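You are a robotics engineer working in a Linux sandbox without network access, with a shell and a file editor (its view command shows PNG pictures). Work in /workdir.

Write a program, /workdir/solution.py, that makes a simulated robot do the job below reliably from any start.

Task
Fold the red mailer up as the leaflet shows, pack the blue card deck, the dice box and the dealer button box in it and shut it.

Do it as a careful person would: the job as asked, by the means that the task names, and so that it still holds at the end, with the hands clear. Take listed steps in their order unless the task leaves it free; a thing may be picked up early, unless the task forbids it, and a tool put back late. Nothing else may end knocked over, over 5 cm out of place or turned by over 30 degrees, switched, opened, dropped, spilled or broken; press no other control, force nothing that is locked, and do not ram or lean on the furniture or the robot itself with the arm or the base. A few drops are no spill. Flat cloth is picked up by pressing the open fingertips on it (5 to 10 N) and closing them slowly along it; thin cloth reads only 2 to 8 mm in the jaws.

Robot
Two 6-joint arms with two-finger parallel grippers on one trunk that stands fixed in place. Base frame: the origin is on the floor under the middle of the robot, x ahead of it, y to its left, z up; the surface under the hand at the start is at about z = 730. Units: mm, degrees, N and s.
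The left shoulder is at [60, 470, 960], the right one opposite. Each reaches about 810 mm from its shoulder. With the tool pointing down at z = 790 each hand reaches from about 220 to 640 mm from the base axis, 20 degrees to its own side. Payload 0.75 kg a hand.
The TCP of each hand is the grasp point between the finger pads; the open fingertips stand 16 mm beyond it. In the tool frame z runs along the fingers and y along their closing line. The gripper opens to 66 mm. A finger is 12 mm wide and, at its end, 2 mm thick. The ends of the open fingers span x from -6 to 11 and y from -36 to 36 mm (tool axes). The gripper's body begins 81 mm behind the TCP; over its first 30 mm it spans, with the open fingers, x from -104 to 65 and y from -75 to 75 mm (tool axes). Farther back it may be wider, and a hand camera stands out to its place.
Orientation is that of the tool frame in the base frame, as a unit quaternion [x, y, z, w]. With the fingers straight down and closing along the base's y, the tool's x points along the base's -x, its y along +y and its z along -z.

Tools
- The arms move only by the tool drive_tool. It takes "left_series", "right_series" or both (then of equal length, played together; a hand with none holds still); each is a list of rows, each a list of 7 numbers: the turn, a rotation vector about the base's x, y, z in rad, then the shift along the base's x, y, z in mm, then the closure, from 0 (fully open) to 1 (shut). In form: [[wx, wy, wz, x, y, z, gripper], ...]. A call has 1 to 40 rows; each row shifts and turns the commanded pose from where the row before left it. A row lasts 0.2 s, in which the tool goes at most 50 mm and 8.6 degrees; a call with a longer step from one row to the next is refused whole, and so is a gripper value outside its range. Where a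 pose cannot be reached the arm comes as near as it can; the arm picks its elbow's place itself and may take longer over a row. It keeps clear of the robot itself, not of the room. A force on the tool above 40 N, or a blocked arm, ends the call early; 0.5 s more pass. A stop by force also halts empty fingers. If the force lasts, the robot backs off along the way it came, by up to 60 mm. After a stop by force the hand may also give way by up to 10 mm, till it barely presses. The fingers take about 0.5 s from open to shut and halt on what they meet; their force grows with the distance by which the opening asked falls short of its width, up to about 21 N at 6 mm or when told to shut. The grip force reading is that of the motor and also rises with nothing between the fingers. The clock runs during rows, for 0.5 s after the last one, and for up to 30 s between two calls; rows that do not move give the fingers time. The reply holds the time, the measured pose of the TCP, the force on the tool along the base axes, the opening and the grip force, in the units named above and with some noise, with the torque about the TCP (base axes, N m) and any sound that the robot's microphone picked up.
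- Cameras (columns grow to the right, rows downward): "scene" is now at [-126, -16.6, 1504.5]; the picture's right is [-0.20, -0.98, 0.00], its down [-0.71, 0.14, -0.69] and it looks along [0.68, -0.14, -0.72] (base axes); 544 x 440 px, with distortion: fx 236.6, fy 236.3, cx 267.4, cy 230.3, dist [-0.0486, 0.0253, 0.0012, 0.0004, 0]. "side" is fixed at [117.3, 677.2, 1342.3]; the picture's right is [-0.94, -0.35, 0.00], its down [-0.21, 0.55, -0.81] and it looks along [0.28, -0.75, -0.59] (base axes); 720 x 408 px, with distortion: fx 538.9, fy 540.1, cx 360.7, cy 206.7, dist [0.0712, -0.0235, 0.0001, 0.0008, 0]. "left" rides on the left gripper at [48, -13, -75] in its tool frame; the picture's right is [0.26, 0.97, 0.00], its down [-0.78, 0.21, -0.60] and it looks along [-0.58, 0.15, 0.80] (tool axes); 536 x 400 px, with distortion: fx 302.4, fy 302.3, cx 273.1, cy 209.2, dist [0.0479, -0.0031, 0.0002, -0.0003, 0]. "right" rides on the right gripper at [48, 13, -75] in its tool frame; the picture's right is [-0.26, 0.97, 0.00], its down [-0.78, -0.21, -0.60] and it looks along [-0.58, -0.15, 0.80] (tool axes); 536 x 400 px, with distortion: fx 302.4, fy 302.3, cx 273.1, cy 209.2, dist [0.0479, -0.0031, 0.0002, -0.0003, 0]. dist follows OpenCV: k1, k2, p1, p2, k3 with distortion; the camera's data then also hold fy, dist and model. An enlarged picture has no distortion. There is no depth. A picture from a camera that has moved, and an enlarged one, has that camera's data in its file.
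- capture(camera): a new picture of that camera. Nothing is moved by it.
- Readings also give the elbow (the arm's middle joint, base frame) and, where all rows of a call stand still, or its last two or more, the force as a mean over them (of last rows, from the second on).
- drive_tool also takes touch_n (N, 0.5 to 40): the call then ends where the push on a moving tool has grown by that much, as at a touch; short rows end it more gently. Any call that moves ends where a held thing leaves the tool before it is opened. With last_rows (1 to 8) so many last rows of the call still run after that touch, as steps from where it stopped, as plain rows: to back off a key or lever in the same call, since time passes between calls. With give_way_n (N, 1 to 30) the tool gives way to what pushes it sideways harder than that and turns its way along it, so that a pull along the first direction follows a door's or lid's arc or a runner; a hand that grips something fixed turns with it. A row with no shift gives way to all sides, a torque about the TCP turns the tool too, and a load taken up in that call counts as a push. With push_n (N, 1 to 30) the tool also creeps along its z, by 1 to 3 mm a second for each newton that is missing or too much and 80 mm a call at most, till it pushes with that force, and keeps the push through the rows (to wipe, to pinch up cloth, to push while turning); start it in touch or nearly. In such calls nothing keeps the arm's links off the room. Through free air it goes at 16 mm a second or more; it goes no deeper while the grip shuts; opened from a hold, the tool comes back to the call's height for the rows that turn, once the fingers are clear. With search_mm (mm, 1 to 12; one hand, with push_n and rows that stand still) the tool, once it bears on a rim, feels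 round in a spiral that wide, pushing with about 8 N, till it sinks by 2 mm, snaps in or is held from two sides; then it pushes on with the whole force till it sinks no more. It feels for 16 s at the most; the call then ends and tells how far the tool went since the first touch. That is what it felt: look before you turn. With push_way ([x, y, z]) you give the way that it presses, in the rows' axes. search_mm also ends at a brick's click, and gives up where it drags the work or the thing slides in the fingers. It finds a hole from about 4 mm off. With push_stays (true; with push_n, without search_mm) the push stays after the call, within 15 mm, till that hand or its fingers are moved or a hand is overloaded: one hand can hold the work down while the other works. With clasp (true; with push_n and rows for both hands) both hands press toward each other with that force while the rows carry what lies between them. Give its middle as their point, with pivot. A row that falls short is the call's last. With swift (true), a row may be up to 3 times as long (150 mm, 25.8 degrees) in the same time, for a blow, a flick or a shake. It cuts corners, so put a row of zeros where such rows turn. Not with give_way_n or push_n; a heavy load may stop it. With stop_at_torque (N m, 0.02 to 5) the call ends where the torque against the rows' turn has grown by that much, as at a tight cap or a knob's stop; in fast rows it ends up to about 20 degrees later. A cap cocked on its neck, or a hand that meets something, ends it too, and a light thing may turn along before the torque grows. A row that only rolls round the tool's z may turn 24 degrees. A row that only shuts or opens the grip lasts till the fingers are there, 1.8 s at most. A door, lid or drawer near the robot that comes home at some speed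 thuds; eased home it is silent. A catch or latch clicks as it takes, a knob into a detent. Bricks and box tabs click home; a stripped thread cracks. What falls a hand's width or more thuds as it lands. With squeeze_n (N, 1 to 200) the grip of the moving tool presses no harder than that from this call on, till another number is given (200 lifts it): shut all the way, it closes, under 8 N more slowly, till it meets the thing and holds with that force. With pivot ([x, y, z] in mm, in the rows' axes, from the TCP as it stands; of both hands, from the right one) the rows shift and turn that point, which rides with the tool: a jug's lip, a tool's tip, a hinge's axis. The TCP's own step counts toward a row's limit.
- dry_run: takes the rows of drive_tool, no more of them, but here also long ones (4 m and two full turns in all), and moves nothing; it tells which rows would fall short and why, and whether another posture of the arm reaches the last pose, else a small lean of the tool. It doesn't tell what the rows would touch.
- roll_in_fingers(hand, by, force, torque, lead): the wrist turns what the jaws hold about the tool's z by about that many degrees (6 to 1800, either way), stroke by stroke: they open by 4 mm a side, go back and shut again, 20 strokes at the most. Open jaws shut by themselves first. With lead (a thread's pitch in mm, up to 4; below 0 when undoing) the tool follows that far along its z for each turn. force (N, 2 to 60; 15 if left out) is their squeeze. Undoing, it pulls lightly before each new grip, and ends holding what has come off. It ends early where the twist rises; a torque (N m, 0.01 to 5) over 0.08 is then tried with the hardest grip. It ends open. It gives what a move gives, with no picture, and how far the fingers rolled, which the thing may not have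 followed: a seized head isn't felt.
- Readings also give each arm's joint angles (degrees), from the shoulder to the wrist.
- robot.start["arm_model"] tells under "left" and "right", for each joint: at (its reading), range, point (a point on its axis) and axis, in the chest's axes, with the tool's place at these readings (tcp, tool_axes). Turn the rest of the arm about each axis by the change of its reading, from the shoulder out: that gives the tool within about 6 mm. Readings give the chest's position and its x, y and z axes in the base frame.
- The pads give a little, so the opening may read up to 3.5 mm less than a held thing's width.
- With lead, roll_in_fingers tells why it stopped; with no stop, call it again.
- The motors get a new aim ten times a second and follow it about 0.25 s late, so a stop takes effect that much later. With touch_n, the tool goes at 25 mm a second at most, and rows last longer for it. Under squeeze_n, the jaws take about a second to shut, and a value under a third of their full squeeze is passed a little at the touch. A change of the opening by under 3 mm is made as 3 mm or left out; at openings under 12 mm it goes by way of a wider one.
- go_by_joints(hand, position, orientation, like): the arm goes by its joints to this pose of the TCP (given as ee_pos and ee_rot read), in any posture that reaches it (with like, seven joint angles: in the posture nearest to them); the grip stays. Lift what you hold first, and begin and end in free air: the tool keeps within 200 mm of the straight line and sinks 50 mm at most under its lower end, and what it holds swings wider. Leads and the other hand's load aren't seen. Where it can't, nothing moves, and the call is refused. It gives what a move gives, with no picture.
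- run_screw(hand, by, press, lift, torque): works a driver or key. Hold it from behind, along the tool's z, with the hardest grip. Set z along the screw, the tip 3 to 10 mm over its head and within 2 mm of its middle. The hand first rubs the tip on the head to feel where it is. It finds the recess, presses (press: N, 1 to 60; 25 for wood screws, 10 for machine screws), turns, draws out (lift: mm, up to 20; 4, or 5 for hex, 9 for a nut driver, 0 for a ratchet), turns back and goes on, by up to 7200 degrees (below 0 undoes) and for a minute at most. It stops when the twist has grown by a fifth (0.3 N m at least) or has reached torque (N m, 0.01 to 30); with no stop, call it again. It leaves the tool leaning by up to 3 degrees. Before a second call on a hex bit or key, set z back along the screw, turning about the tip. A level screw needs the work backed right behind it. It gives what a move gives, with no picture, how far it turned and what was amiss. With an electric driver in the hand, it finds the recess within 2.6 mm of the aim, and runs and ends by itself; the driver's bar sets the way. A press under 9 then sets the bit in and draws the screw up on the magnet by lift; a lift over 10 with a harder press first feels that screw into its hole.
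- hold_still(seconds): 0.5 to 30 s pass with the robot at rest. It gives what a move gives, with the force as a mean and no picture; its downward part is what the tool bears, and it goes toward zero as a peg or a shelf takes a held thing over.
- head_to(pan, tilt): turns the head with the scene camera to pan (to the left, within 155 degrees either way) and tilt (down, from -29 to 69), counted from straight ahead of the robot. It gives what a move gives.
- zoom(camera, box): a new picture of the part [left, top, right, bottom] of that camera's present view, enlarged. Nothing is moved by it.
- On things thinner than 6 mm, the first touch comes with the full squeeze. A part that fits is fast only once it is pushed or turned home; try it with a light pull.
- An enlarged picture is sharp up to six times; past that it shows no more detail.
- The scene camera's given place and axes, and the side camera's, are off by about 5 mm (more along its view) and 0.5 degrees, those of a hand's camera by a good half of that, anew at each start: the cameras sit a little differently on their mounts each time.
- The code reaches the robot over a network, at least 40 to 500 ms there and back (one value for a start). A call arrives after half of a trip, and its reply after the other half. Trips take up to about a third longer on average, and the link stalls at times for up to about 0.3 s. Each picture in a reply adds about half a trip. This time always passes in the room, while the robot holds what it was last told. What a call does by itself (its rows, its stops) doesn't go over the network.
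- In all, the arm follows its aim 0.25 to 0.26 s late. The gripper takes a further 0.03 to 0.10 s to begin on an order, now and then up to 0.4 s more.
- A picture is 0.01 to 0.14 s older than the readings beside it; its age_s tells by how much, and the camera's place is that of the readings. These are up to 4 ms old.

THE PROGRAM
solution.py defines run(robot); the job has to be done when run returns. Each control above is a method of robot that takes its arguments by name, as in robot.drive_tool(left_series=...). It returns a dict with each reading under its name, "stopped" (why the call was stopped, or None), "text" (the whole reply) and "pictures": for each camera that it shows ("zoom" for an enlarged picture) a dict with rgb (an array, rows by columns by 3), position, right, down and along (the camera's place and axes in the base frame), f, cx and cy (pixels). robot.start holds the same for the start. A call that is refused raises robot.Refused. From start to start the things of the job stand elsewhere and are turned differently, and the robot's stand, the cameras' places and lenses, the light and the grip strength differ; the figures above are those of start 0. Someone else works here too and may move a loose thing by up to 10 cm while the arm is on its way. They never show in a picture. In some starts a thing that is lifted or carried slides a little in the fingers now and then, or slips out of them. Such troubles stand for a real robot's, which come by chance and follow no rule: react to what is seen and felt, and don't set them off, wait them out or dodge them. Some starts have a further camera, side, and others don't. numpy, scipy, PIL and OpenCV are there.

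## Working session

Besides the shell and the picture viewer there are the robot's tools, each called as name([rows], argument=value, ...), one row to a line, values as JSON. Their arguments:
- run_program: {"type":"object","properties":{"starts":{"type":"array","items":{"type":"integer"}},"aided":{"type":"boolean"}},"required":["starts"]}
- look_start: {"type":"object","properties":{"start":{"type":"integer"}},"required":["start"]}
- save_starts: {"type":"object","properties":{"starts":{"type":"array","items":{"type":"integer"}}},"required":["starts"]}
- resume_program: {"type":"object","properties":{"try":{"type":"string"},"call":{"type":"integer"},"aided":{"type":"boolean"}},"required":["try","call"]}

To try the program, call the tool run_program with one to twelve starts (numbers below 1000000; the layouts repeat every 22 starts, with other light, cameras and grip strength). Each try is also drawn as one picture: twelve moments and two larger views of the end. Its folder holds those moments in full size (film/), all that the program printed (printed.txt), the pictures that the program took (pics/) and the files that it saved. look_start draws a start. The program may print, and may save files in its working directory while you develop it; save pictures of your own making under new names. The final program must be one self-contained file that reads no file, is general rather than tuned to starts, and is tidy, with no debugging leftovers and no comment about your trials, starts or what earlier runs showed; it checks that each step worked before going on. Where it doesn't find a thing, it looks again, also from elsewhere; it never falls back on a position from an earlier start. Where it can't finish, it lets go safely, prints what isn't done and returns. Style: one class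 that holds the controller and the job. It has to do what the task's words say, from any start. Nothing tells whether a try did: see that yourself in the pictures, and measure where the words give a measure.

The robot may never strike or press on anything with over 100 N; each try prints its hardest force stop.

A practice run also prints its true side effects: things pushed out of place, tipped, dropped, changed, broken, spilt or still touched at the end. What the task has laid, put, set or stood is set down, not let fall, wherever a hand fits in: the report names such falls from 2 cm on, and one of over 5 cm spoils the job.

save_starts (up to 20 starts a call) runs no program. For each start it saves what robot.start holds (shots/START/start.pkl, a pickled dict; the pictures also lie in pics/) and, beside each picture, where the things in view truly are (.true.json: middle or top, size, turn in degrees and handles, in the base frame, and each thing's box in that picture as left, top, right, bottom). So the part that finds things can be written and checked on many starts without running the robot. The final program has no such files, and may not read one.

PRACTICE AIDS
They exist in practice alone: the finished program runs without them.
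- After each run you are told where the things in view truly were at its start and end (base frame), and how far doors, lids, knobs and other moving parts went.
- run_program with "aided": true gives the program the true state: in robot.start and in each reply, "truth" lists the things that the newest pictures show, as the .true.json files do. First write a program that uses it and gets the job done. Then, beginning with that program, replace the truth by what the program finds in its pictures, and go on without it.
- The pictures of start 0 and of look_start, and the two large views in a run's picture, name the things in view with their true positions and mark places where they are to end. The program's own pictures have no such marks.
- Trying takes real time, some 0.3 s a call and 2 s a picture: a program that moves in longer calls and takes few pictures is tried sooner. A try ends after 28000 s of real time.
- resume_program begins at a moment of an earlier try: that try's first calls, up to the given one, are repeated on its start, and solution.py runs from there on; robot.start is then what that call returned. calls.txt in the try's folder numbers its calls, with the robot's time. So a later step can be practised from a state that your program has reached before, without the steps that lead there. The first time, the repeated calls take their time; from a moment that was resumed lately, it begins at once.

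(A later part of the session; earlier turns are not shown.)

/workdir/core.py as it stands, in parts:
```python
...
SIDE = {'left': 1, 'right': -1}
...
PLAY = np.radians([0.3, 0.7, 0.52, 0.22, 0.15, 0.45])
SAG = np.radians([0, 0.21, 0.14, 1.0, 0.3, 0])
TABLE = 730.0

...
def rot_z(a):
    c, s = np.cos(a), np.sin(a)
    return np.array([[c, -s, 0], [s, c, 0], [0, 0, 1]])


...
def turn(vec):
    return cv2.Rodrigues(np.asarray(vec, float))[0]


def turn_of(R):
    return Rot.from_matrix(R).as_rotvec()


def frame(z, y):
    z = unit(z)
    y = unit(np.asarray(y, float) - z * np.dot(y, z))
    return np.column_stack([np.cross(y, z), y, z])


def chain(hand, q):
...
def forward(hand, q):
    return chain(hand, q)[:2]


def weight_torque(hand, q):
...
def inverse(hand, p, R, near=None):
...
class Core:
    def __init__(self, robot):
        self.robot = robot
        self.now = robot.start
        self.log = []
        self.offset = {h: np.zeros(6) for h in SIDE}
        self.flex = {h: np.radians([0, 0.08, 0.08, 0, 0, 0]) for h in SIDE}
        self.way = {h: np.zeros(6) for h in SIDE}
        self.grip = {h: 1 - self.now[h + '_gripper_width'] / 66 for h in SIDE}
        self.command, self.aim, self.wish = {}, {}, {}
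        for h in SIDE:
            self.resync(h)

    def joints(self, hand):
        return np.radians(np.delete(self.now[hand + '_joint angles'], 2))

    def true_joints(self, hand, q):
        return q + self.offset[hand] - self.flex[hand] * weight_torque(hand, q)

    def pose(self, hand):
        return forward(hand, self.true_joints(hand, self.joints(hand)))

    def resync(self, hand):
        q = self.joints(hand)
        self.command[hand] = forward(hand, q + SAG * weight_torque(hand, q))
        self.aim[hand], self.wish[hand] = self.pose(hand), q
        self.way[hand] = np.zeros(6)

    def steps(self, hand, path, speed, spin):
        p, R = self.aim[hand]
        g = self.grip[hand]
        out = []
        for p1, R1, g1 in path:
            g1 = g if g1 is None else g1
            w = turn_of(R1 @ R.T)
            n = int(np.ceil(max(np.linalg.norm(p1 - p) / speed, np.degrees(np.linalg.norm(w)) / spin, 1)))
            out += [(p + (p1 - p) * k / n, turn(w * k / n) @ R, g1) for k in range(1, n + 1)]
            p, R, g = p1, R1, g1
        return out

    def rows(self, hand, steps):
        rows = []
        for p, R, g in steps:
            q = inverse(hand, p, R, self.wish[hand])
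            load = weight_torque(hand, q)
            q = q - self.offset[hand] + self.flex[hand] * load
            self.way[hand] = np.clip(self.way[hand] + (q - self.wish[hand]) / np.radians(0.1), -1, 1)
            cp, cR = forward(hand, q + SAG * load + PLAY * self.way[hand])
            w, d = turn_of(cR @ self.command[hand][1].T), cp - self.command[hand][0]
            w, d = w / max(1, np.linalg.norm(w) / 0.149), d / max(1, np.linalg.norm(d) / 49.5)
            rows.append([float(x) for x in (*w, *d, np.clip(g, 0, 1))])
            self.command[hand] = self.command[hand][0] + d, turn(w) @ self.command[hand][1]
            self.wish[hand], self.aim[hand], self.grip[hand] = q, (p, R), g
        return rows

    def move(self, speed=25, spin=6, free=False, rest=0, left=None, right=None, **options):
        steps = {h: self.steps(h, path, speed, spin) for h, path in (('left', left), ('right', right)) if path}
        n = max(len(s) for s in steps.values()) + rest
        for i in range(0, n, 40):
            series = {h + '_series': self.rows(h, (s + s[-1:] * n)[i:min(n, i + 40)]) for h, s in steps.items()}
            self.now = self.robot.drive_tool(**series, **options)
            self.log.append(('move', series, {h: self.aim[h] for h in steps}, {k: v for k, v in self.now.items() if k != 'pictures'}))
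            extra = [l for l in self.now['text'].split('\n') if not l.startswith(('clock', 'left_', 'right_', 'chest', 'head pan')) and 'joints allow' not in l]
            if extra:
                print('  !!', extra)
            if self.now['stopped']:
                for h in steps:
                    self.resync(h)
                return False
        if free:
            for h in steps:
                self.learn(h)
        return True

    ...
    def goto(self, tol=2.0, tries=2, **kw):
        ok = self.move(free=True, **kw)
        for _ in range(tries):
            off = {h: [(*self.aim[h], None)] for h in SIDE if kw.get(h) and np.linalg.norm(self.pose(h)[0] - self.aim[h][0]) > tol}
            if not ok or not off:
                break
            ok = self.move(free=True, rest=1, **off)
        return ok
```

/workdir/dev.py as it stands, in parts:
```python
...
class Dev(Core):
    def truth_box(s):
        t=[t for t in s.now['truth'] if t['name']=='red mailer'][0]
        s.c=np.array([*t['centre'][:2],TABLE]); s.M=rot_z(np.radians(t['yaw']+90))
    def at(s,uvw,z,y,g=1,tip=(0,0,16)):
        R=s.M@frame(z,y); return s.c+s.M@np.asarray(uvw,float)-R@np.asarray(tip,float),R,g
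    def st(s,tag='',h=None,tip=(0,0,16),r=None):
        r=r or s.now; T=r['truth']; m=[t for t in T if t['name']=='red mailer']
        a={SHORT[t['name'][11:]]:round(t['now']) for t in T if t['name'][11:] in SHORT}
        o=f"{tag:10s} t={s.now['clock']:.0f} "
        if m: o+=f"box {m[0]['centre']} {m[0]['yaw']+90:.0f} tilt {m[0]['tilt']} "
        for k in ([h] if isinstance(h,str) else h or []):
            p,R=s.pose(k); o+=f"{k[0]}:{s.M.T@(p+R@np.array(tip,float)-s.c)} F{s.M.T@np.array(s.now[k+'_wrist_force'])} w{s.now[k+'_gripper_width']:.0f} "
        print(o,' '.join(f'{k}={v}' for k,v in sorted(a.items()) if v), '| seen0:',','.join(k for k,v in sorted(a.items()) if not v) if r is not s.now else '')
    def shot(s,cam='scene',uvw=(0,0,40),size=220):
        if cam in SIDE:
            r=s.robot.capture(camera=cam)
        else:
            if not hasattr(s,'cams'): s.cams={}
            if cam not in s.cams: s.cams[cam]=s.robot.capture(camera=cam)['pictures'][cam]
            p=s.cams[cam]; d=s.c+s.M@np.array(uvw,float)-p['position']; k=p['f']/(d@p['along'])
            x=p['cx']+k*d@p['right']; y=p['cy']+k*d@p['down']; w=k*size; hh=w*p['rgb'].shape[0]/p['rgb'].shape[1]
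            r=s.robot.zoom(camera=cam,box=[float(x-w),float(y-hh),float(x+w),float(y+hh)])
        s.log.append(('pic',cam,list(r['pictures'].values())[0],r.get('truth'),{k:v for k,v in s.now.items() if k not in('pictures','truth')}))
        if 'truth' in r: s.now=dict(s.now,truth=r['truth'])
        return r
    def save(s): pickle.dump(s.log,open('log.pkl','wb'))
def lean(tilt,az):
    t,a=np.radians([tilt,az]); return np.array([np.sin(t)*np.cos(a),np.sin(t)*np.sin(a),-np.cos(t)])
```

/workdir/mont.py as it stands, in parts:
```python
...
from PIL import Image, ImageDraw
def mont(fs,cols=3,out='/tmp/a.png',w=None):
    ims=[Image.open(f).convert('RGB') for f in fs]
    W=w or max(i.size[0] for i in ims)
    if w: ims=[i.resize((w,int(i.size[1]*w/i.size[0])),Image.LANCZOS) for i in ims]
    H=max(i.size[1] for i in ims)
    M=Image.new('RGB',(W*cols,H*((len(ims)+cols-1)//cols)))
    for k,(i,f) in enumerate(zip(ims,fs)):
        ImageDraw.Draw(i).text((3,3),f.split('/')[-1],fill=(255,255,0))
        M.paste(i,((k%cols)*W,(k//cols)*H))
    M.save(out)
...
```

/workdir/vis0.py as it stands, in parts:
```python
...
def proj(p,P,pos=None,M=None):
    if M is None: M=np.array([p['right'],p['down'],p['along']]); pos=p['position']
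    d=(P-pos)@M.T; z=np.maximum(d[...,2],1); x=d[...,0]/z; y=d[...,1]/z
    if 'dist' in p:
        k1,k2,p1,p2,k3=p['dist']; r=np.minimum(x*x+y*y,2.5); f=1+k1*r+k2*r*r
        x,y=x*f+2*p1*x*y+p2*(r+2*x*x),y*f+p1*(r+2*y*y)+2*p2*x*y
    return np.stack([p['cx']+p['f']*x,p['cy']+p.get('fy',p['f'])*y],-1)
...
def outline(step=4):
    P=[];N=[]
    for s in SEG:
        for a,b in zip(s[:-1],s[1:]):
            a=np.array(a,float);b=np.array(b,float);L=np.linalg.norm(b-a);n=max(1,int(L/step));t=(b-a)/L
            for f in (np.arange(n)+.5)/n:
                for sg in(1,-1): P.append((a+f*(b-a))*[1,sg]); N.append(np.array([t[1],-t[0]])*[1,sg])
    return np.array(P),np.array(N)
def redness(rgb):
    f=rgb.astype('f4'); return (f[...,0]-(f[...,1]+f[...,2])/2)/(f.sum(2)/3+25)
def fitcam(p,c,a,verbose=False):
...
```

```bash
cd /workdir; cat $(ls -d runs/* | tail -1)/printed.txt | cut -c1-170
```

```text
pre        t=8 box [312.0, -46.0, 731.0] 7 tilt 0 l:[85.9 29.6 19.7] F[  6.5 -10.7  -5.2] w0   | seen0: 
hold       t=10 box [314.0, -48.0, 731.0] 7 tilt 0 l:[86.  26.4 -4. ] F[-4.1  7.6  7. ] w0   | seen0: 
above      t=16 box [315.0, -49.0, 731.0] 7 tilt 0 r:[  90.  -165.1   14.7] F[-1.   1.1 -4.9] w66   | seen0: 
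down       t=18 box [315.0, -49.0, 731.0] 7 tilt 0 r:[  89.  -162.4    2.3] F[-6.8 -2.3  4.9] w66   | seen0: 
in         t=20 box [315.0, -49.0, 731.0] 7 tilt 0 r:[  93.3 -151.4    2.7] F[-6.8 -6.   4.1] w66   | seen0: 
30         t=23 box [313.0, -48.0, 732.0] 6 tilt 0 r:[  88.5 -145.    25.7] F[-0.1 -2.1 -5.9] w66  RBE=4 | seen0: 
rel        t=26 box [313.0, -48.0, 732.0] 6 tilt 0 r:[  86.4 -172.1   25.9] F[ 7.6  2.4 -6.6] w66  RBE=4 | seen0: 
50         t=33 box [314.0, -49.0, 731.0] 6 tilt 0 r:[  89.3 -122.5   29.5] F[-7.2 -5.4  2.7] w66  RBE=51 | seen0: 
rel        t=36 box [314.0, -49.0, 731.0] 6 tilt 0 r:[  87.1 -172.    16.6] F[1.3 2.2 3.9] w66  RBE=24 | seen0: 
70         t=42 box [314.0, -49.0, 731.0] 6 tilt 0 r:[  90.1 -109.7   33.4] F[ 1.2 -2.4 -5.3] w0  RBE=75 | seen0: 
rel        t=45 box [314.0, -49.0, 732.0] 6 tilt 0 r:[  86.7 -170.7   25.8] F[1.6 0.  3.2] w0  RBE=37 | seen0: 
10s        t=57 box [314.0, -49.0, 731.0] 6 tilt 0  RBE=37 | seen0: 
90         t=63 box [314.0, -49.0, 731.0] 6 tilt 0 r:[ 91.2 -98.3  37.8] F[-3.9 -2.7 -1.3] w0  RBE=96 | seen0: 
rel        t=66 box [314.0, -49.0, 731.0] 6 tilt 0 r:[  85.3 -169.1   24. ] F[2.1 1.9 3.9] w0  RBE=50 | seen0: 
10s        t=78 box [314.0, -49.0, 731.0] 6 tilt 0  RBE=50 | seen0: 
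110        t=84 box [314.0, -49.0, 731.0] 6 tilt 0 r:[ 90.2 -85.9  35.6] F[-6.6 -4.4  5. ] w0  RBE=116 | seen0: 
rel        t=88 box [314.0, -49.0, 731.0] 6 tilt 0 r:[  84.9 -171.7   24.6] F[0.8 1.8 3.1] w0  RBE=61 | seen0: 
10s        t=100 box [314.0, -49.0, 731.0] 6 tilt 0  RBE=61 | seen0: 
130        t=107 box [314.0, -49.0, 731.0] 6 tilt 0 r:[ 90.6 -74.4  29.4] F[-6.2 -4.7  5.8] w0  RBE=138 | seen0: 
rel        t=112 box [314.0, -49.0, 731.0] 6 tilt 0 r:[  84.  -169.8   23.5] F[1.4 1.4 2.3] w0  RBE=73 | seen0: 
10s        t=123 box [314.0, -49.0, 731.0] 6 tilt 0  RBE=73 | seen0: 
150        t=131 box [314.0, -50.0, 731.0] 6 tilt 0 r:[ 89.9 -66.2  19.1] F[-5.2 -4.4  6.6] w0  RBE=160 | seen0: 
rel        t=136 box [314.0, -50.0, 731.0] 6 tilt 0 r:[  85.4 -171.2   23.2] F[1.2 0.7 3.3] w0  RBE=86 | seen0: 
10s        t=147 box [314.0, -50.0, 731.0] 6 tilt 0  RBE=86 | seen0: 
170        t=158 box [314.0, -50.0, 732.0] 6 tilt 0 r:[ 90.3 -61.8  11.1] F[-8.1 -6.8 11.4] w0  RBE=172 | seen0: 
rel        t=163 box [314.0, -50.0, 732.0] 6 tilt 0 r:[  84.6 -170.5   21.4] F[1.6 1.2 3.3] w0  RBE=98 | seen0: 
10s        t=174 box [314.0, -50.0, 732.0] 6 tilt 0  RBE=98 | seen0: 
30s        t=205 box [314.0, -50.0, 731.0] 6 tilt 0  RBE=98 | seen0: 
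30s        t=236 box [314.0, -50.0, 731.0] 6 tilt 0  RBE=98 | seen0: 
```

```bash
cd /workdir
cat > /tmp/pl.py <<'E'
import pickle,numpy as np,cv2,sys
sys.path.insert(0,'.')
from vis0 import *
out=[]
for s in(0,3,7,13):
  st=pickle.load(open(f'shots/{s}/start.pkl','rb')); row=[]
  for cam in('scene','side'):
    p=st['pictures'][cam]
    X,Y=np.meshgrid(np.arange(850,100,-2.),np.arange(450,-550,-2.),indexing='ij')
    uv=proj(p,np.stack([X,Y,X*0+730],-1)).astype('f4'); im=cv2.convertScaleAbs(cv2.remap(p['rgb'],uv[...,0],uv[...,1],1),alpha=1.5)
    for x in range(200,850,100): cv2.line(im,(0,(850-x)//2),(500,(850-x)//2),(255,255,0),1); cv2.putText(im,str(x),(0,(850-x)//2),0,.4,(255,255,0))
    row.append(im); print(s,cam,p['position'])
  out.append(np.vstack(row))
cv2.imwrite('/tmp/a.png',np.hstack(out)[...,::-1])
E
python3 /tmp/pl.py
cat > e3.py <<'E'
def run(robot):
    s=Dev(robot)
    s.goto(left=[(np.array([300,400,1000.]),frame([0,0,-1],[0,1,0]),1)],right=[(np.array([330,-100,900.]),frame([0,0,-1],[0,1,0]),1)])
    for name,w in(('v',0),('yaw90',-90),('yaw-90',90)):
      for z in(-10,-40,-70,-100,-130,-150):
        r=robot.dry_run(right_series=[[0,0,np.radians(w),0,0,z,1],[0,0,0,-300,0,0,1]]); print(name,900+z,r['text'][-130:-50])
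    s.goto(right=[(np.array([250,-200,950.]),frame([0,0,-1],[1,0,0]),0)]); s.shot('right')
    s.goto(right=[(np.array([300,-200,830.]),frame(lean(40,120),[1,0,0]),0)]); s.shot('right')
    s.save()
E
cat core.py dev.py e3.py > solution.py
```

```text
0 scene [-126.   -16.6 1504.5]
0 side [ 117.3  677.2 1342.3]
3 scene [-134.9   -1.9 1490.4]
3 side [ 109.7  332.6 1567.4]
7 scene [-130.     2.7 1496.3]
7 side [ 196.7 -775.2 1350.2]
13 scene [-136.9   16.1 1490.2]
13 side [ 614.8  622.5 1479.2]
```

View /tmp/a.png

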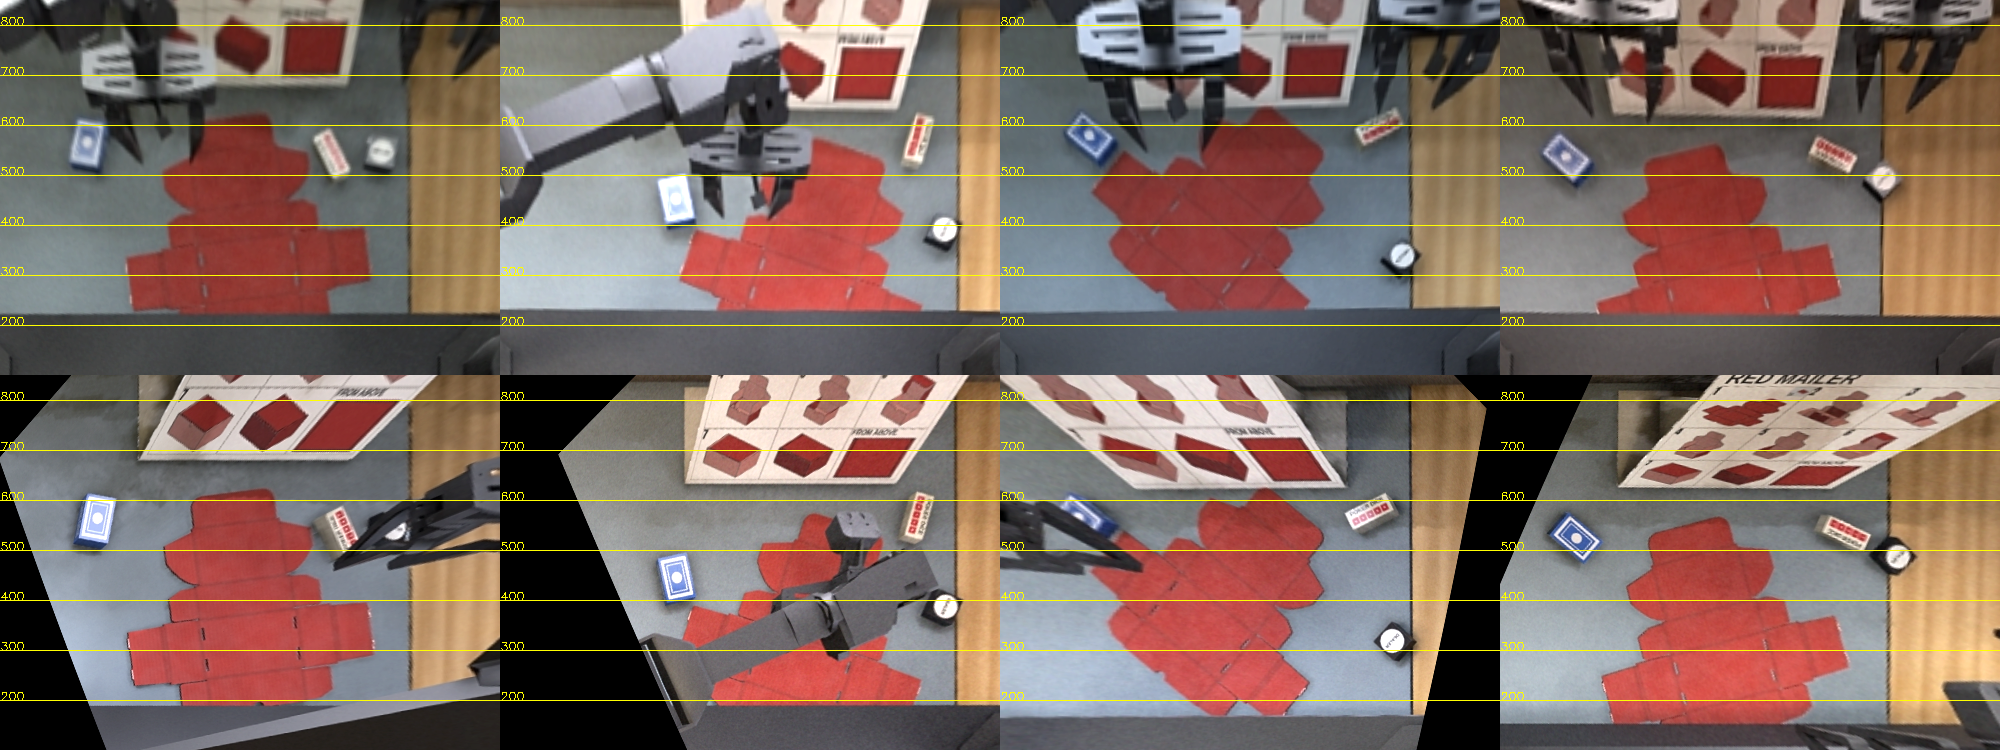

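run_program(starts=[0], aided=true)

```text
start 0: the program ran to its end; ended at 24 s after 28 calls; force stops 0; side effects: none; picture: runs/007_start0/film.png
truly, at the start (base frame, mm): red mailer middle [312.0, -46.0, 731.0], turned -83.0 degrees; blue card deck middle [551.0, 270.0, 739.0], turned -101.0 degrees; red mailer inside top [316.0, -45.0, 733.0], turned -83.0 degrees; dice box middle [527.0, -207.0, 739.0], turned 27.0 degrees; dealer button box middle [532.0, -305.0, 738.0], turned 78.0 degrees; red mailer left back ear middle [388.0, 86.0, 731.0], turned to 0.0 degrees (shut 90.0, open 0.0); red mailer left outer wall middle [295.0, 86.0, 731.0], turned to -0.0 degrees (shut 90.0, open 0.0); red mailer left wall top middle [291.0, 123.0, 731.0], turned to 0.0 degrees (shut 90.0, open 0.0); red mailer left inner wall middle [286.0, 159.0, 731.0], turned to 0.0 degrees (shut 90.0, open 0.0); red mailer back wall middle [404.0, -34.0, 731.0], turned to -0.0 degrees (shut 90.0, open 0.0); red mailer left front ear middle [206.0, 63.0, 731.0], turned to -0.0 degrees (shut 90.0, open 0.0); red mailer left lid wing middle [481.0, 89.0, 731.0], turned to 0.0 degrees (shut 90.0, open 0.0); red mailer right inner wall middle [338.0, -251.0, 731.0], turned to 0.0 degrees (shut 90.0, open 0.0); red mailer right wall top middle [333.0, -214.0, 731.0], turned to 0.0 degrees (shut 90.0, open 0.0); red mailer right back ear middle [418.0, -154.0, 731.0], turned to 0.0 degrees (shut 90.0, open 0.0); red mailer right outer wall middle [329.0, -177.0, 731.0], turned to -0.0 degrees (shut 90.0, open 0.0)
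truly, at the end (base frame, mm): red mailer middle [312.0, -46.0, 731.0], turned -83.0 degrees; blue card deck middle [551.0, 270.0, 739.0], turned -101.0 degrees; red mailer inside top [316.0, -45.0, 733.0], turned -83.0 degrees; dice box middle [527.0, -207.0, 739.0], turned 27.0 degrees; dealer button box middle [532.0, -305.0, 738.0], turned 78.0 degrees; red mailer right wall top middle [333.0, -214.0, 731.0], turned to 0.0 degrees (shut 90.0, open 0.0); red mailer right outer wall middle [329.0, -177.0, 731.0], turned to -0.0 degrees (shut 90.0, open 0.0); red mailer right inner wall middle [338.0, -251.0, 731.0], turned to 0.0 degrees (shut 90.0, open 0.0); red mailer right front ear middle [236.0, -177.0, 731.0], turned to -0.0 degrees (shut 90.0, open 0.0); red mailer right back ear middle [418.0, -154.0, 731.0], turned to 0.0 degrees (shut 90.0, open 0.0); red mailer front wall middle [220.0, -57.0, 731.0], turned to 0.0 degrees (shut 90.0, open 0.0); red mailer back wall middle [404.0, -34.0, 731.0], turned to -0.0 degrees (shut 90.0, open 0.0); red mailer right lid wing middle [509.0, -134.0, 731.0], turned to 0.0 degrees (shut 90.0, open 0.0); red mailer lid middle [495.0, -22.0, 731.0], turned to -0.0 degrees (shut 90.0, open 0.0); red mailer left front ear middle [206.0, 63.0, 731.0], turned to -0.0 degrees (shut 90.0, open 0.0); red mailer left outer wall middle [295.0, 86.0, 731.0], turned to -0.0 degrees (shut 90.0, open 0.0)
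truly, parts that move: red mailer left back ear turns from 90 (shut) to 0 (open) degrees: 0 at the start, 0 to 0 on the way, 0 at the end; red mailer left outer wall turns from 90 (shut) to 0 (open) degrees: -0 at the start, -0 to -0 on the way, -0 at the end; red mailer left wall top turns from 90 (shut) to 0 (open) degrees: 0 at the start, 0 to 0 on the way, 0 at the end; red mailer left inner wall turns from 90 (shut) to 0 (open) degrees: 0 at the start, 0 to 0 on the way, 0 at the end; red mailer back wall turns from 90 (shut) to 0 (open) degrees: -0 at the start, -0 to -0 on the way, -0 at the end; red mailer left front ear turns from 90 (shut) to 0 (open) degrees: -0 at the start, -0 to -0 on the way, -0 at the end; red mailer left lid wing turns from 90 (shut) to 0 (open) degrees: 0 at the start, 0 to 0 on the way, 0 at the end; red mailer right inner wall turns from 90 (shut) to 0 (open) degrees: 0 at the start, 0 to 0 on the way, 0 at the end
v 890 
v 860 
v 830 
v 800  (row 2: the arm would meet the robot's body; short by 159.0 mm and 0.0 degrees;
v 770  (row 2: the arm would meet the robot's body; short by 171.0 mm and 0.0 degrees;
v 750  (row 2: the arm would meet the robot's body; short by 173.0 mm and 0.0 degrees;
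yaw90 890  2: joint 6 at its end (1 is at the shoulder); short by 73.0 mm and 1.0 degrees;
yaw90 860  2: joint 6 at its end (1 is at the shoulder); short by 73.0 mm and 1.0 degrees;
yaw90 830  2: joint 6 at its end (1 is at the shoulder); short by 79.0 mm and 1.0 degrees;
yaw90 800  (row 2: the arm would meet the robot's body; short by 154.0 mm and 0.0 degrees;
yaw90 770  (row 2: the arm would meet the robot's body; short by 168.0 mm and 0.0 degrees;
yaw90 750  (row 2: the arm would meet the robot's body; short by 172.0 mm and 0.0 degrees;
yaw-90 890 
yaw-90 860 
yaw-90 830 
yaw-90 800  (row 2: the arm would meet the robot's body; short by 154.0 mm and 0.0 degrees;
yaw-90 770  (row 2: the arm would meet the robot's body; short by 164.0 mm and 0.0 degrees;
yaw-90 750  (row 2: the arm would meet the robot's body; short by 167.0 mm and 0.0 degrees;
```

```bash
cd /workdir
cat > /tmp/ba.py <<'E'
import pickle,numpy as np,sys,cv2,time
sys.path.insert(0,'.')
import vis0
from vis0 import proj,redness,fitcam
from core import *
np.set_printoptions(precision=2,suppress=True,linewidth=200)
SEG=vis0.SEG
SEG[2]=[(123,105),(123,125),(110,150),(68,150)]
P0,N0=vis0.outline(4)
def match(p,pos,M,W,Nw,rad=3):
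    red=redness(p['rgb']); gray=p['rgb'].astype('f4').mean(2)
    uv=proj(p,W,pos,M); t=proj(p,W+np.cross([0,0,1],Nw),pos,M)-uv; n=np.c_[t[:,1],-t[:,0]]; n/=np.linalg.norm(n,axis=1)[:,None]+1e-9
    n*=np.sign(((proj(p,W+Nw,pos,M)-uv)*n).sum(1))[:,None]
    s=np.arange(-rad-3,rad+3.01,.5); S=uv[:,None]+s[None,:,None]*n[:,None]
    pr=map_coordinates(red,[S[...,1],S[...,0]],order=1,cval=np.nan); g=map_coordinates(gray,[S[...,1],S[...,0]],order=1)
    d=np.nan_to_num(pr[:,:-6]-pr[:,6:]); d[g[:,6:]<.75*g[:,:-6]]=0
    k=d.argmax(1); i=np.arange(len(k)); ok=(d[i,k]>.3)&(k>0)&(k<d.shape[1]-1)
    kk=np.clip(k,1,d.shape[1]-2); a0,b0,c0=d[i,kk-1],d[i,kk],d[i,kk+1]
    off=s[kk+3]+.5*np.clip(.5*(a0-c0)/(a0-2*b0+c0-1e-9),-1,1)
    return ok,uv+off[:,None]*n,n
RES=[]
for run,c,a in(('004_start0',(312.2,-45.6),7.3),('004_start5',(291,-51),-.9)):
  log=pickle.load(open(f'runs/{run}/log.pkl','rb')); a=np.radians(a); Rm=rot_z(a)
  for h in SIDE:
    D=[]
    for l in log:
        if l[0]=='cap' and l[1]==h:
            f=fitcam(l[2],c,a)
            if f is None or f[1]<60 or f[2]>.6: continue
            p=l[2]; Nw=np.c_[N0,0*N0[:,0]]@Rm.T; W=np.c_[P0,0*P0[:,0]]@Rm.T+[*c,733]; W[((p['position']-W)*Nw).sum(1)>0,2]=730
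            ok,T,n=match(p,*f[0],W,Nw); q=np.radians(np.delete(l[4][h+'_joint angles'],2))
            tp=np.array(l[4][h+'_ee_pos']); tR=Rot.from_quat(l[4][h+'_ee_rot']).as_matrix()
            D.append((p,W[ok],Nw[ok],T[ok],n[ok],q,weight_torque(h,q),tR.T@(p['position']-tp),np.array([p['right'],p['down'],p['along']])@tR,np.nonzero(ok)[0]))
    def res(x,sep=False):
        out=[]
        for p,W,Nw,T,n,q,g,cp,cM,_ in D:
            tp,tR=forward(h,q+np.radians(x[:6]-x[6:12]*g)); tp=tp+x[18:21]
            W=(W-[*c,0])*[1+x[21]/100,1+x[21]/100,1]+[*c,0]+Nw*x[22]
            out.append(((proj(p,W,tp+tR@(cp+x[12:15]),cM@turn(np.radians(x[15:18]))@tR.T)-T)*n).sum(1))
        if sep: return out
        return np.r_[np.concatenate(out)*.3,x[:6]/2,x[6:12]/[1,.5,.5,1,1,1],x[12:15]/2,x[15:18]/.3,x[18:21]/.7]
    x=np.zeros(23); r=least_squares(res,x,loss='soft_l1',f_scale=.5,max_nfev=30); x=r.x
    print(run,h,len(D),'off',x[:6],'flex',x[6:12],'\n   cam',x[12:18],'base',x[18:21],'scale,grow',x[21:],'\n   rms',np.array([np.median(np.abs(o)) for o in res(x,True)]).round(1))
E
python3 /tmp/ba.py
```

```text
004_start0 left 21 off [-0.52 -0.57  0.76  1.56 -0.71  0.23] flex [-0.    0.04 -0.11 -0.29 -0.26  0.33] 
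   cam [ 1.26  0.76  1.45  0.07 -0.01  0.03] base [-1.3   2.35 -1.95] scale,grow [0.98 0.12] 
   rms [0.4 0.3 0.8 0.5 0.4 0.7 0.5 0.4 0.4 0.5 0.7 0.9 0.8 0.5 0.4 0.5 0.3 0.5 0.5 0.4 0.8]
004_start0 right 22 off [ 0.89 -0.01  0.54 -2.2  -1.59 -1.43] flex [-0.   -0.03 -0.08 -0.08 -0.19 -0.02] 
   cam [-0.58 -0.86 -0.65 -0.23 -0.29  0.02] base [-2.89  0.04 -0.51] scale,grow [ 0.88 -0.03] 
   rms [0.5 0.7 0.5 0.5 0.5 0.6 0.8 0.7 0.6 0.5 0.4 1.  0.9 0.4 0.8 0.6 0.4 0.5 0.7 1.3 1.  0.5]
004_start5 left 20 off [ 0.69  0.34  0.02 -2.11  0.84  1.85] flex [ 0.   -0.06  0.09 -0.13 -0.58 -0.03] 
   cam [-0.1   5.22 -2.17  0.16 -0.05  0.05] base [ 5.09 -0.26 -1.3 ] scale,grow [0.8  0.03] 
   rms [0.4 0.4 0.7 0.5 1.  0.5 0.6 0.5 0.6 0.4 0.9 0.7 0.5 0.8 0.5 0.5 0.4 0.4 0.6 0.3]
004_start5 right 21 off [ 0.45 -0.03  0.23 -1.09  0.75 -2.59] flex [ 0.   -0.01  0.05 -0.27  0.1   0.34] 
   cam [ 1.34 -0.5  -2.4   0.14  0.38  0.02] base [ 6.04 -0.37 -0.86] scale,grow [ 0.71 -0.03] 
   rms [0.5 0.6 0.6 0.4 0.4 0.5 0.6 0.8 0.6 0.4 0.4 0.6 0.8 0.5 0.6 0.8 0.7 0.7 0.7 0.4 0.5]
```

```bash
cd /workdir; python3 - <<'E'
s=open('core.py').read()
s=s.replace("TABLE = 730.0","GIVE = 1 / np.array([100.0, 265, 300, 100, 80, 20])\nTABLE = 730.0")
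s=s.replace("        self.flex = {h: np.radians([0, 0.08, 0.08, 0, 0, 0]) for h in SIDE}\n","        self.flex = {h: np.zeros(6) for h in SIDE}\n        self.shift = {h: np.zeros(3) for h in SIDE}\n        self.press = {h: 0.0 for h in SIDE}\n")
s=s.replace("        return forward(hand, self.true_joints(hand, self.joints(hand)))","        p, R = forward(hand, self.true_joints(hand, self.joints(hand)))\n        return p + self.shift[hand], R")
a=s.index("    def steps("); b=s.index("            w, d = turn_of(cR")
s=s[:a]+'''    def steps(self, hand, path, speed, spin):
        p, R = self.aim[hand]
        g, f = self.grip[hand], self.press[hand]
        out = []
        for p1, R1, g1, f1 in path:
            g1 = g if g1 is None else g1
            w = turn_of(R1 @ R.T)
            n = int(np.ceil(max(np.linalg.norm(p1 - p) / speed, np.degrees(np.linalg.norm(w)) / spin, abs(f1 - f) / 5, 1)))
            out += [(p + (p1 - p) * k / n, turn(w * k / n) @ R, g1, f + (f1 - f) * k / n) for k in range(1, n + 1)]
            p, R, g, f = p1, R1, g1, f1
        return out

    def rows(self, hand, steps):
        rows = []
        for p, R, g, f in steps:
            q = inverse(hand, p - self.shift[hand], R, self.wish[hand])
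            load = weight_torque(hand, q)
            _, _, at, axes = chain(hand, q)
            push = -np.cross(axes, p + R[:, 2] * 16 - at)[:, 2] * f / 1000
            q = q - self.offset[hand] + self.flex[hand] * load
            self.way[hand] = np.clip(self.way[hand] + (q - self.wish[hand]) / np.radians(0.1), -1, 1)
            cp, cR = forward(hand, q + SAG * load + PLAY * self.way[hand] + GIVE * push)
            self.press[hand] = f
'''+s[b:]
s=s.replace("(*self.aim[h], None)","(*self.aim[h], None, 0)")
s=s.replace("{h: self.aim[h] for h in steps}, {k","{h: (self.aim[h], self.command[h]) for h in steps}, {k")
open('core.py','w').write(s)
s=open('dev.py').read()
s=s.replace("def at(s,uvw,z,y,g=1,tip=(0,0,16)):","def cal0(s):\n        s.offset={'left':np.radians([-0.52,-0.57,0.76,1.56,-0.71,0.23]),'right':np.radians([0.89,-0.01,0.54,-2.2,-1.59,-1.43])}\n        s.flex={'left':np.radians([0,.04,-.11,-.29,-.26,.33]),'right':np.radians([0,-.03,-.08,-.08,-.19,0])}\n        s.shift={'left':np.array([-1.3,2.35,-1.95]),'right':np.array([-2.9,0,-.5])}\n        for h in SIDE: s.resync(h)\n    def at(s,uvw,z,y,g=1,tip=(0,0,16),f=0):")
s=s.replace("np.asarray(tip,float),R,g","np.asarray(tip,float),R,g,f")
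s=s.replace("'| seen0:',','.join(k for k,v in sorted(a.items()) if not v) if r is not s.now else ''","''")
s+='''def level(tilt,az):
    a=np.radians(az); return lean(tilt,az),(-np.sin(a),np.cos(a),0)
'''
open('dev.py','w').write(s)
E
cat > e4.py <<'E'
def run(robot):
    s=Dev(robot); s.cal0(); s.truth_box()
    for h,sg in SIDE.items():
        for uv,tilt,az in(((0,20),30,55),((0,200),45,60),((180,120),20,100),((0,120),0,20)):
            uv=(uv[0],uv[1]*sg); o=level(tilt,-sg*az)
            s.goto(**{h:[s.at((*uv,60),*o)]}); s.goto(**{h:[s.at((*uv,15),*o)]}); s.st('pre',h)
            for f in(0,8,16,24,12,0):
                s.move(**{h:[s.at((*uv,3),*o,f=f)]},speed=5,rest=3); s.log.append(('press',h,f))
                if f in(0,16): s.st(f'f{f}',h)
            s.move(**{h:[s.at((*uv,60),*o)]}); s.truth_box()
        s.goto(**{h:[s.at((0,sg*300,200),*level(0,0))]})
    h='left'; o=level(30,-55)
    s.goto(left=[s.at((20,20,60),*o,g=0)]); s.goto(left=[s.at((20,20,15),*o,g=0)])
    s.move(left=[s.at((20,20,3),*o,g=0,f=12)],speed=5); s.st('hold',h)
    s.c=np.array([305,0,TABLE]); s.M=rot_z(np.radians(-15))
    s.move(left=[s.at((20,20,3),*o,g=0,f=12)],speed=8,spin=3); s.st('drag',h)
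    s.M=np.eye(3)
    s.move(left=[s.at((20,20,3),*o,g=0,f=12)],speed=8,spin=3); s.st('drag',h)
    s.move(left=[s.at((20,20,3),*o,g=0),s.at((20,20,40),*o,g=0)],speed=8,spin=3); s.st('up',h)
    s.save()
E
cat core.py dev.py e4.py > solution.py
cat > /tmp/st.py <<'E'
import pickle,numpy as np,sys,glob
sys.path.insert(0,'.')
from core import *
np.set_printoptions(precision=2,suppress=True,linewidth=200)
log=pickle.load(open(sorted(glob.glob('runs/*/log.pkl'))[-1],'rb'))
X=[];Y=[];cur=[]
for a,b in zip(log[:-1],log[1:]):
    if b[0]=='press':
        h=b[1]; q=np.radians(np.delete(a[3][h+'_joint angles'],2)); p,R,at,ax=chain(h,q)
        t=np.cross(ax,p-at)@np.array(a[3][h+'_wrist_force'])/1000+ax@np.array(a[3][h+'_wrist_torque'])
        cur.append((inverse(h,*a[2][h][1],q)-q,-t))
        if len(cur)==6:
            c=np.array(cur); c-=c.mean(0); X+=list(c[:,0]); Y+=list(c[:,1]); cur=[]
X=np.array(X);Y=np.array(Y)
for j in range(6):
    k=(X[:,j]@Y[:,j])/(X[:,j]@X[:,j]); print(j,'kp',round(k),'corr',np.corrcoef(X[:,j],Y[:,j])[0,1].round(2),np.degrees(X[:,j].std()).round(2))
E
```

```text
(no output)
```

run_program(starts=[0], aided=true)

```text
start 0: the program ran to its end; ended at 194 s after 110 calls; force stops 1, the hardest at 40 N; side effects: none; picture: runs/008_start0/film.png
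truly, at the start (base frame, mm): red mailer middle [312.0, -46.0, 731.0], turned -83.0 degrees; blue card deck middle [551.0, 270.0, 739.0], turned -101.0 degrees; red mailer inside top [316.0, -45.0, 733.0], turned -83.0 degrees; dice box middle [527.0, -207.0, 739.0], turned 27.0 degrees; dealer button box middle [532.0, -305.0, 738.0], turned 78.0 degrees; red mailer left back ear middle [388.0, 86.0, 731.0], turned to 0.0 degrees (shut 90.0, open 0.0); red mailer left outer wall middle [295.0, 86.0, 731.0], turned to -0.0 degrees (shut 90.0, open 0.0); red mailer left wall top middle [291.0, 123.0, 731.0], turned to 0.0 degrees (shut 90.0, open 0.0); red mailer left inner wall middle [286.0, 159.0, 731.0], turned to 0.0 degrees (shut 90.0, open 0.0); red mailer back wall middle [404.0, -34.0, 731.0], turned to -0.0 degrees (shut 90.0, open 0.0); red mailer left front ear middle [206.0, 63.0, 731.0], turned to -0.0 degrees (shut 90.0, open 0.0); red mailer left lid wing middle [481.0, 89.0, 731.0], turned to 0.0 degrees (shut 90.0, open 0.0); red mailer right inner wall middle [338.0, -251.0, 731.0], turned to 0.0 degrees (shut 90.0, open 0.0); red mailer right wall top middle [333.0, -214.0, 731.0], turned to 0.0 degrees (shut 90.0, open 0.0); red mailer right back ear middle [418.0, -154.0, 731.0], turned to 0.0 degrees (shut 90.0, open 0.0); red mailer right outer wall middle [329.0, -177.0, 731.0], turned to -0.0 degrees (shut 90.0, open 0.0)
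truly, at the end (base frame, mm): red mailer middle [244.0, 22.0, 732.0], turned -77.0 degrees; blue card deck middle [551.0, 270.0, 739.0], turned -101.0 degrees; red mailer inside top [248.0, 23.0, 733.0], turned -77.0 degrees; dice box middle [533.0, -220.0, 739.0], turned 10.0 degrees; dealer button box middle [532.0, -305.0, 738.0], turned 78.0 degrees; red mailer back wall middle [335.0, 43.0, 732.0], turned to 0.0 degrees (shut 90.0, open 0.0); red mailer right back ear middle [362.0, -75.0, 732.0], turned to 0.3 degrees (shut 90.0, open 0.0); red mailer lid middle [424.0, 65.0, 732.0], turned to -0.0 degrees (shut 90.0, open 0.0); red mailer left back ear middle [305.0, 161.0, 732.0], turned to 0.2 degrees (shut 90.0, open 0.0); red mailer right outer wall middle [275.0, -107.0, 731.0], turned to -0.0 degrees (shut 90.0, open 0.0); red mailer right lid wing middle [450.0, -45.0, 732.0], turned to 0.0 degrees (shut 90.0, open 0.0); red mailer left outer wall middle [214.0, 151.0, 732.0], turned to 0.0 degrees (shut 90.0, open 0.0); red mailer front wall middle [154.0, 0.0, 732.0], turned to 0.0 degrees (shut 90.0, open 0.0); red mailer left lid wing middle [398.0, 174.0, 732.0], turned to 0.2 degrees (shut 90.0, open 0.0); red mailer right wall top middle [284.0, -143.0, 732.0], turned to 0.3 degrees (shut 90.0, open 0.0); red mailer right front ear middle [183.0, -118.0, 732.0], turned to 0.2 degrees (shut 90.0, open 0.0)
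truly, parts that move: red mailer left back ear turns from 90 (shut) to 0 (open) degrees: 0 at the start, 0 to 0.2 on the way, 0.2 at the end; red mailer left outer wall turns from 90 (shut) to 0 (open) degrees: -0 at the start, -0 to -0 on the way, 0 at the end; red mailer left wall top turns from 90 (shut) to 0 (open) degrees: 0 at the start, 0 to 0 on the way, -0 at the end; red mailer left inner wall turns from 90 (shut) to 0 (open) degrees: 0 at the start, 0 to 0 on the way, -0 at the end; red mailer back wall turns from 90 (shut) to 0 (open) degrees: -0 at the start, -0 to -0 on the way, 0 at the end; red mailer left front ear turns from 90 (shut) to 0 (open) degrees: -0 at the start, -0 to -0 on the way, 0 at the end; red mailer left lid wing turns from 90 (shut) to 0 (open) degrees: 0 at the start, 0 to 0.2 on the way, 0.2 at the end; red mailer right inner wall turns from 90 (shut) to 0 (open) degrees: 0 at the start, 0 to 0.6 on the way, 0.5 at the end
he hardest at 40 N']
f0         t=152 box [244.0, 21.0, 732.0] 13 tilt 0 r:[ 181.4 -118.1    6.6] F[7.2 2.7 6.4] w0   
  !! ['stops so far: 1, the hardest at 40 N']
  !! ['stops so far: 1, the hardest at 40 N']
  !! ['stops so far: 1, the hardest at 40 N']
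  !! ['stops so far: 1, the hardest at 40 N']
pre        t=160 box [244.0, 20.0, 732.0] 13 tilt 0 r:[  -1.  -119.8   14.3] F[1.6 0.  4. ] w0   
  !! ['stops so far: 1, the hardest at 40 N']
f0         t=162 box [244.0, 22.0, 731.0] 13 tilt 0 r:[  -2.  -120.1    2.3] F[-2.9 -1.5  3.6] w0   
  !! ['stops so far: 1, the hardest at 40 N']
  !! ['stops so far: 1, the hardest at 40 N']
f16        t=166 box [244.0, 22.0, 732.0] 13 tilt 0 r:[  -1.4 -120.1    2.3] F[-0.6 -0.6 18.4] w0   
  !! ['stops so far: 1, the hardest at 40 N']
  !! ['stops so far: 1, the hardest at 40 N']
  !! ['stops so far: 1, the hardest at 40 N']
f0         t=172 box [245.0, 22.0, 731.0] 13 tilt 0 r:[  -0.7 -119.8    2.6] F[0.6 1.8 4.4] w0   
  !! ['stops so far: 1, the hardest at 40 N']
  !! ['stops so far: 1, the hardest at 40 N']
  !! ['stops so far: 1, the hardest at 40 N']
  !! ['stops so far: 1, the hardest at 40 N']
  !! ['stops so far: 1, the hardest at 40 N']
  !! ["left hand out of reach, approached as far as the arm can: row 1 (row 1: the arm would meet the robot's body; short by 21.0 mm and 0.0 degrees)", 'stops so far: 1, the hardest at 40 N']
  !! ["left hand out of reach, approached as far as the arm can: row 1 (row 1: the arm would meet the robot's body; short by 47.0 mm and 1.0 degrees)", 'stops so far: 1, the hardest at 40 N']
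  !! ["left hand out of reach, approached as far as the arm can: row 1 (row 1: the arm would meet the robot's body; short by 47.0 mm and 1.0 degrees)", 'stops so far: 1, the hardest at 40 N']
  !! ["left hand out of reach, approached as far as the arm can: row 1 (row 1: the arm would meet the robot's body; short by 49.0 mm and 1.0 degrees)", 'stops so far: 1, the hardest at 40 N']
hold       t=187 box [244.0, 22.0, 732.0] 13 tilt 0 l:[19.3 19.5 59.1] F[-0.9  3.   2.4] w66   
  !! ['stops so far: 1, the hardest at 40 N']
drag       t=190 box [244.0, 22.0, 732.0] 13 tilt 0 l:[13.1 23.9 54.9] F[-7.5  4.1  3.2] w66   
  !! ['stops so far: 1, the hardest at 40 N']
drag       t=192 box [244.0, 22.0, 732.0] 13 tilt 0 l:[15.  27.  54.1] F[ 5.5 -7.1 -5. ] w66   
  !! ['stops so far: 1, the hardest at 40 N']
up         t=194 box [244.0, 22.0, 732.0] 13 tilt 0 l:[ 18.2  19.2 102.6] F[-1.   1.4 -6.7] w66
```

```bash
cd /workdir; python3 /tmp/st.py; head -20 $(ls -d runs/* | tail -1)/printed.txt | cut -c1-150
```

```text
0 kp -1 corr -0.1 2.42
1 kp 3 corr 0.08 4.93
2 kp 0 corr -0.02 9.69
3 kp 0 corr -0.0 33.57
4 kp -1 corr -0.25 18.6
5 kp 0 corr 0.06 20.13
pre        t=7 box [312.0, -46.0, 731.0] 7 tilt 0 l:[-0.9 19.2 14.3] F[-1.7  1.6 -3.8] w0   
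f0         t=9 box [313.0, -47.0, 731.0] 7 tilt 0 l:[ 1.9 17.8  6.1] F[-2.   8.2  6. ] w0   
f16        t=12 box [313.0, -47.0, 731.0] 7 tilt 0 l:[ 2.4 17.1  5.7] F[-1.1  4.  20.4] w0   
f0         t=19 box [314.0, -48.0, 731.0] 7 tilt 0 l:[ 3.7 16.1  5.7] F[-1.1  0.2  2.4] w0   
  !! ['left hand out of reach, approached as far as the arm can: row 8 (row 8: joint 4, 6 at its end (1 is at the shoulder); short by 12.0 mm and 1.0 
  !! ['left hand out of reach, approached as far as the arm can: row 1 (row 1: joint 4, 6 at its end (1 is at the shoulder); short by 19.0 mm and 4.0 
  !! ["left hand out of reach, approached as far as the arm can: row 1 (row 1: the arm would meet the robot's body; short by 22.0 mm and 2.0 degrees)"
  !! ["left hand out of reach, approached as far as the arm can: row 1 (row 1: the arm would meet the robot's body; short by 21.0 mm and 2.0 degrees)"
pre        t=29 box [314.0, -48.0, 732.0] 7 tilt 0 l:[  1.  202.9  35.8] F[-2.   3.9  5.8] w0   
  !! ["left hand out of reach, approached as far as the arm can: row 1 (row 1: the arm would meet the robot's body; short by 25.0 mm and 2.0 degrees)"
f0         t=30 box [314.0, -48.0, 732.0] 7 tilt 0 l:[  1.  202.9  35.8] F[-1.7  3.6  4. ] w0   
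  !! ["left hand out of reach, approached as far as the arm can: row 1 (row 1: the arm would meet the robot's body; short by 4.0 mm and 1.0 degrees)"]
  !! ["left hand out of reach, approached as far as the arm can: row 1 (row 1: the arm would meet the robot's body; short by 6.0 mm and 1.0 degrees)"]
f16        t=32 box [314.0, -48.0, 732.0] 7 tilt 0 l:[  1.2 202.6  34.6] F[-1.7  2.8  5.2] w0   
  !! ["left hand out of reach, approached as far as the arm can: row 1 (row 1: the arm would meet the robot's body; short by 5.0 mm and 1.0 degrees)"]
f0         t=37 box [314.0, -48.0, 732.0] 7 tilt 0 l:[ 10.6 186.1  50.5] F[ 0.4  2.7 -6.4] w0   
  !! ['left hand out of reach, approached as far as the arm can: row 1 (row 1: joint 4 at its end (1 is at the shoulder); short by 16.0 mm and 4.0 deg
  !! ['left hand out of reach, approached as far as the arm can: row 1 (row 1: joint 4 at its end (1 is at the shoulder); short by 47.0 mm and 8.0 deg
  !! ['left hand out of reach, approached as far as the arm can: row 1 (row 1: joint 4 at its end (1 is at the shoulder); short by 43.0 mm and 8.0 deg
  !! ['left hand out of reach, approached as far as the arm can: row 1 (row 1: joint 4 at its end (1 is at the shoulder); short by 13.0 mm and 2.0 deg
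```

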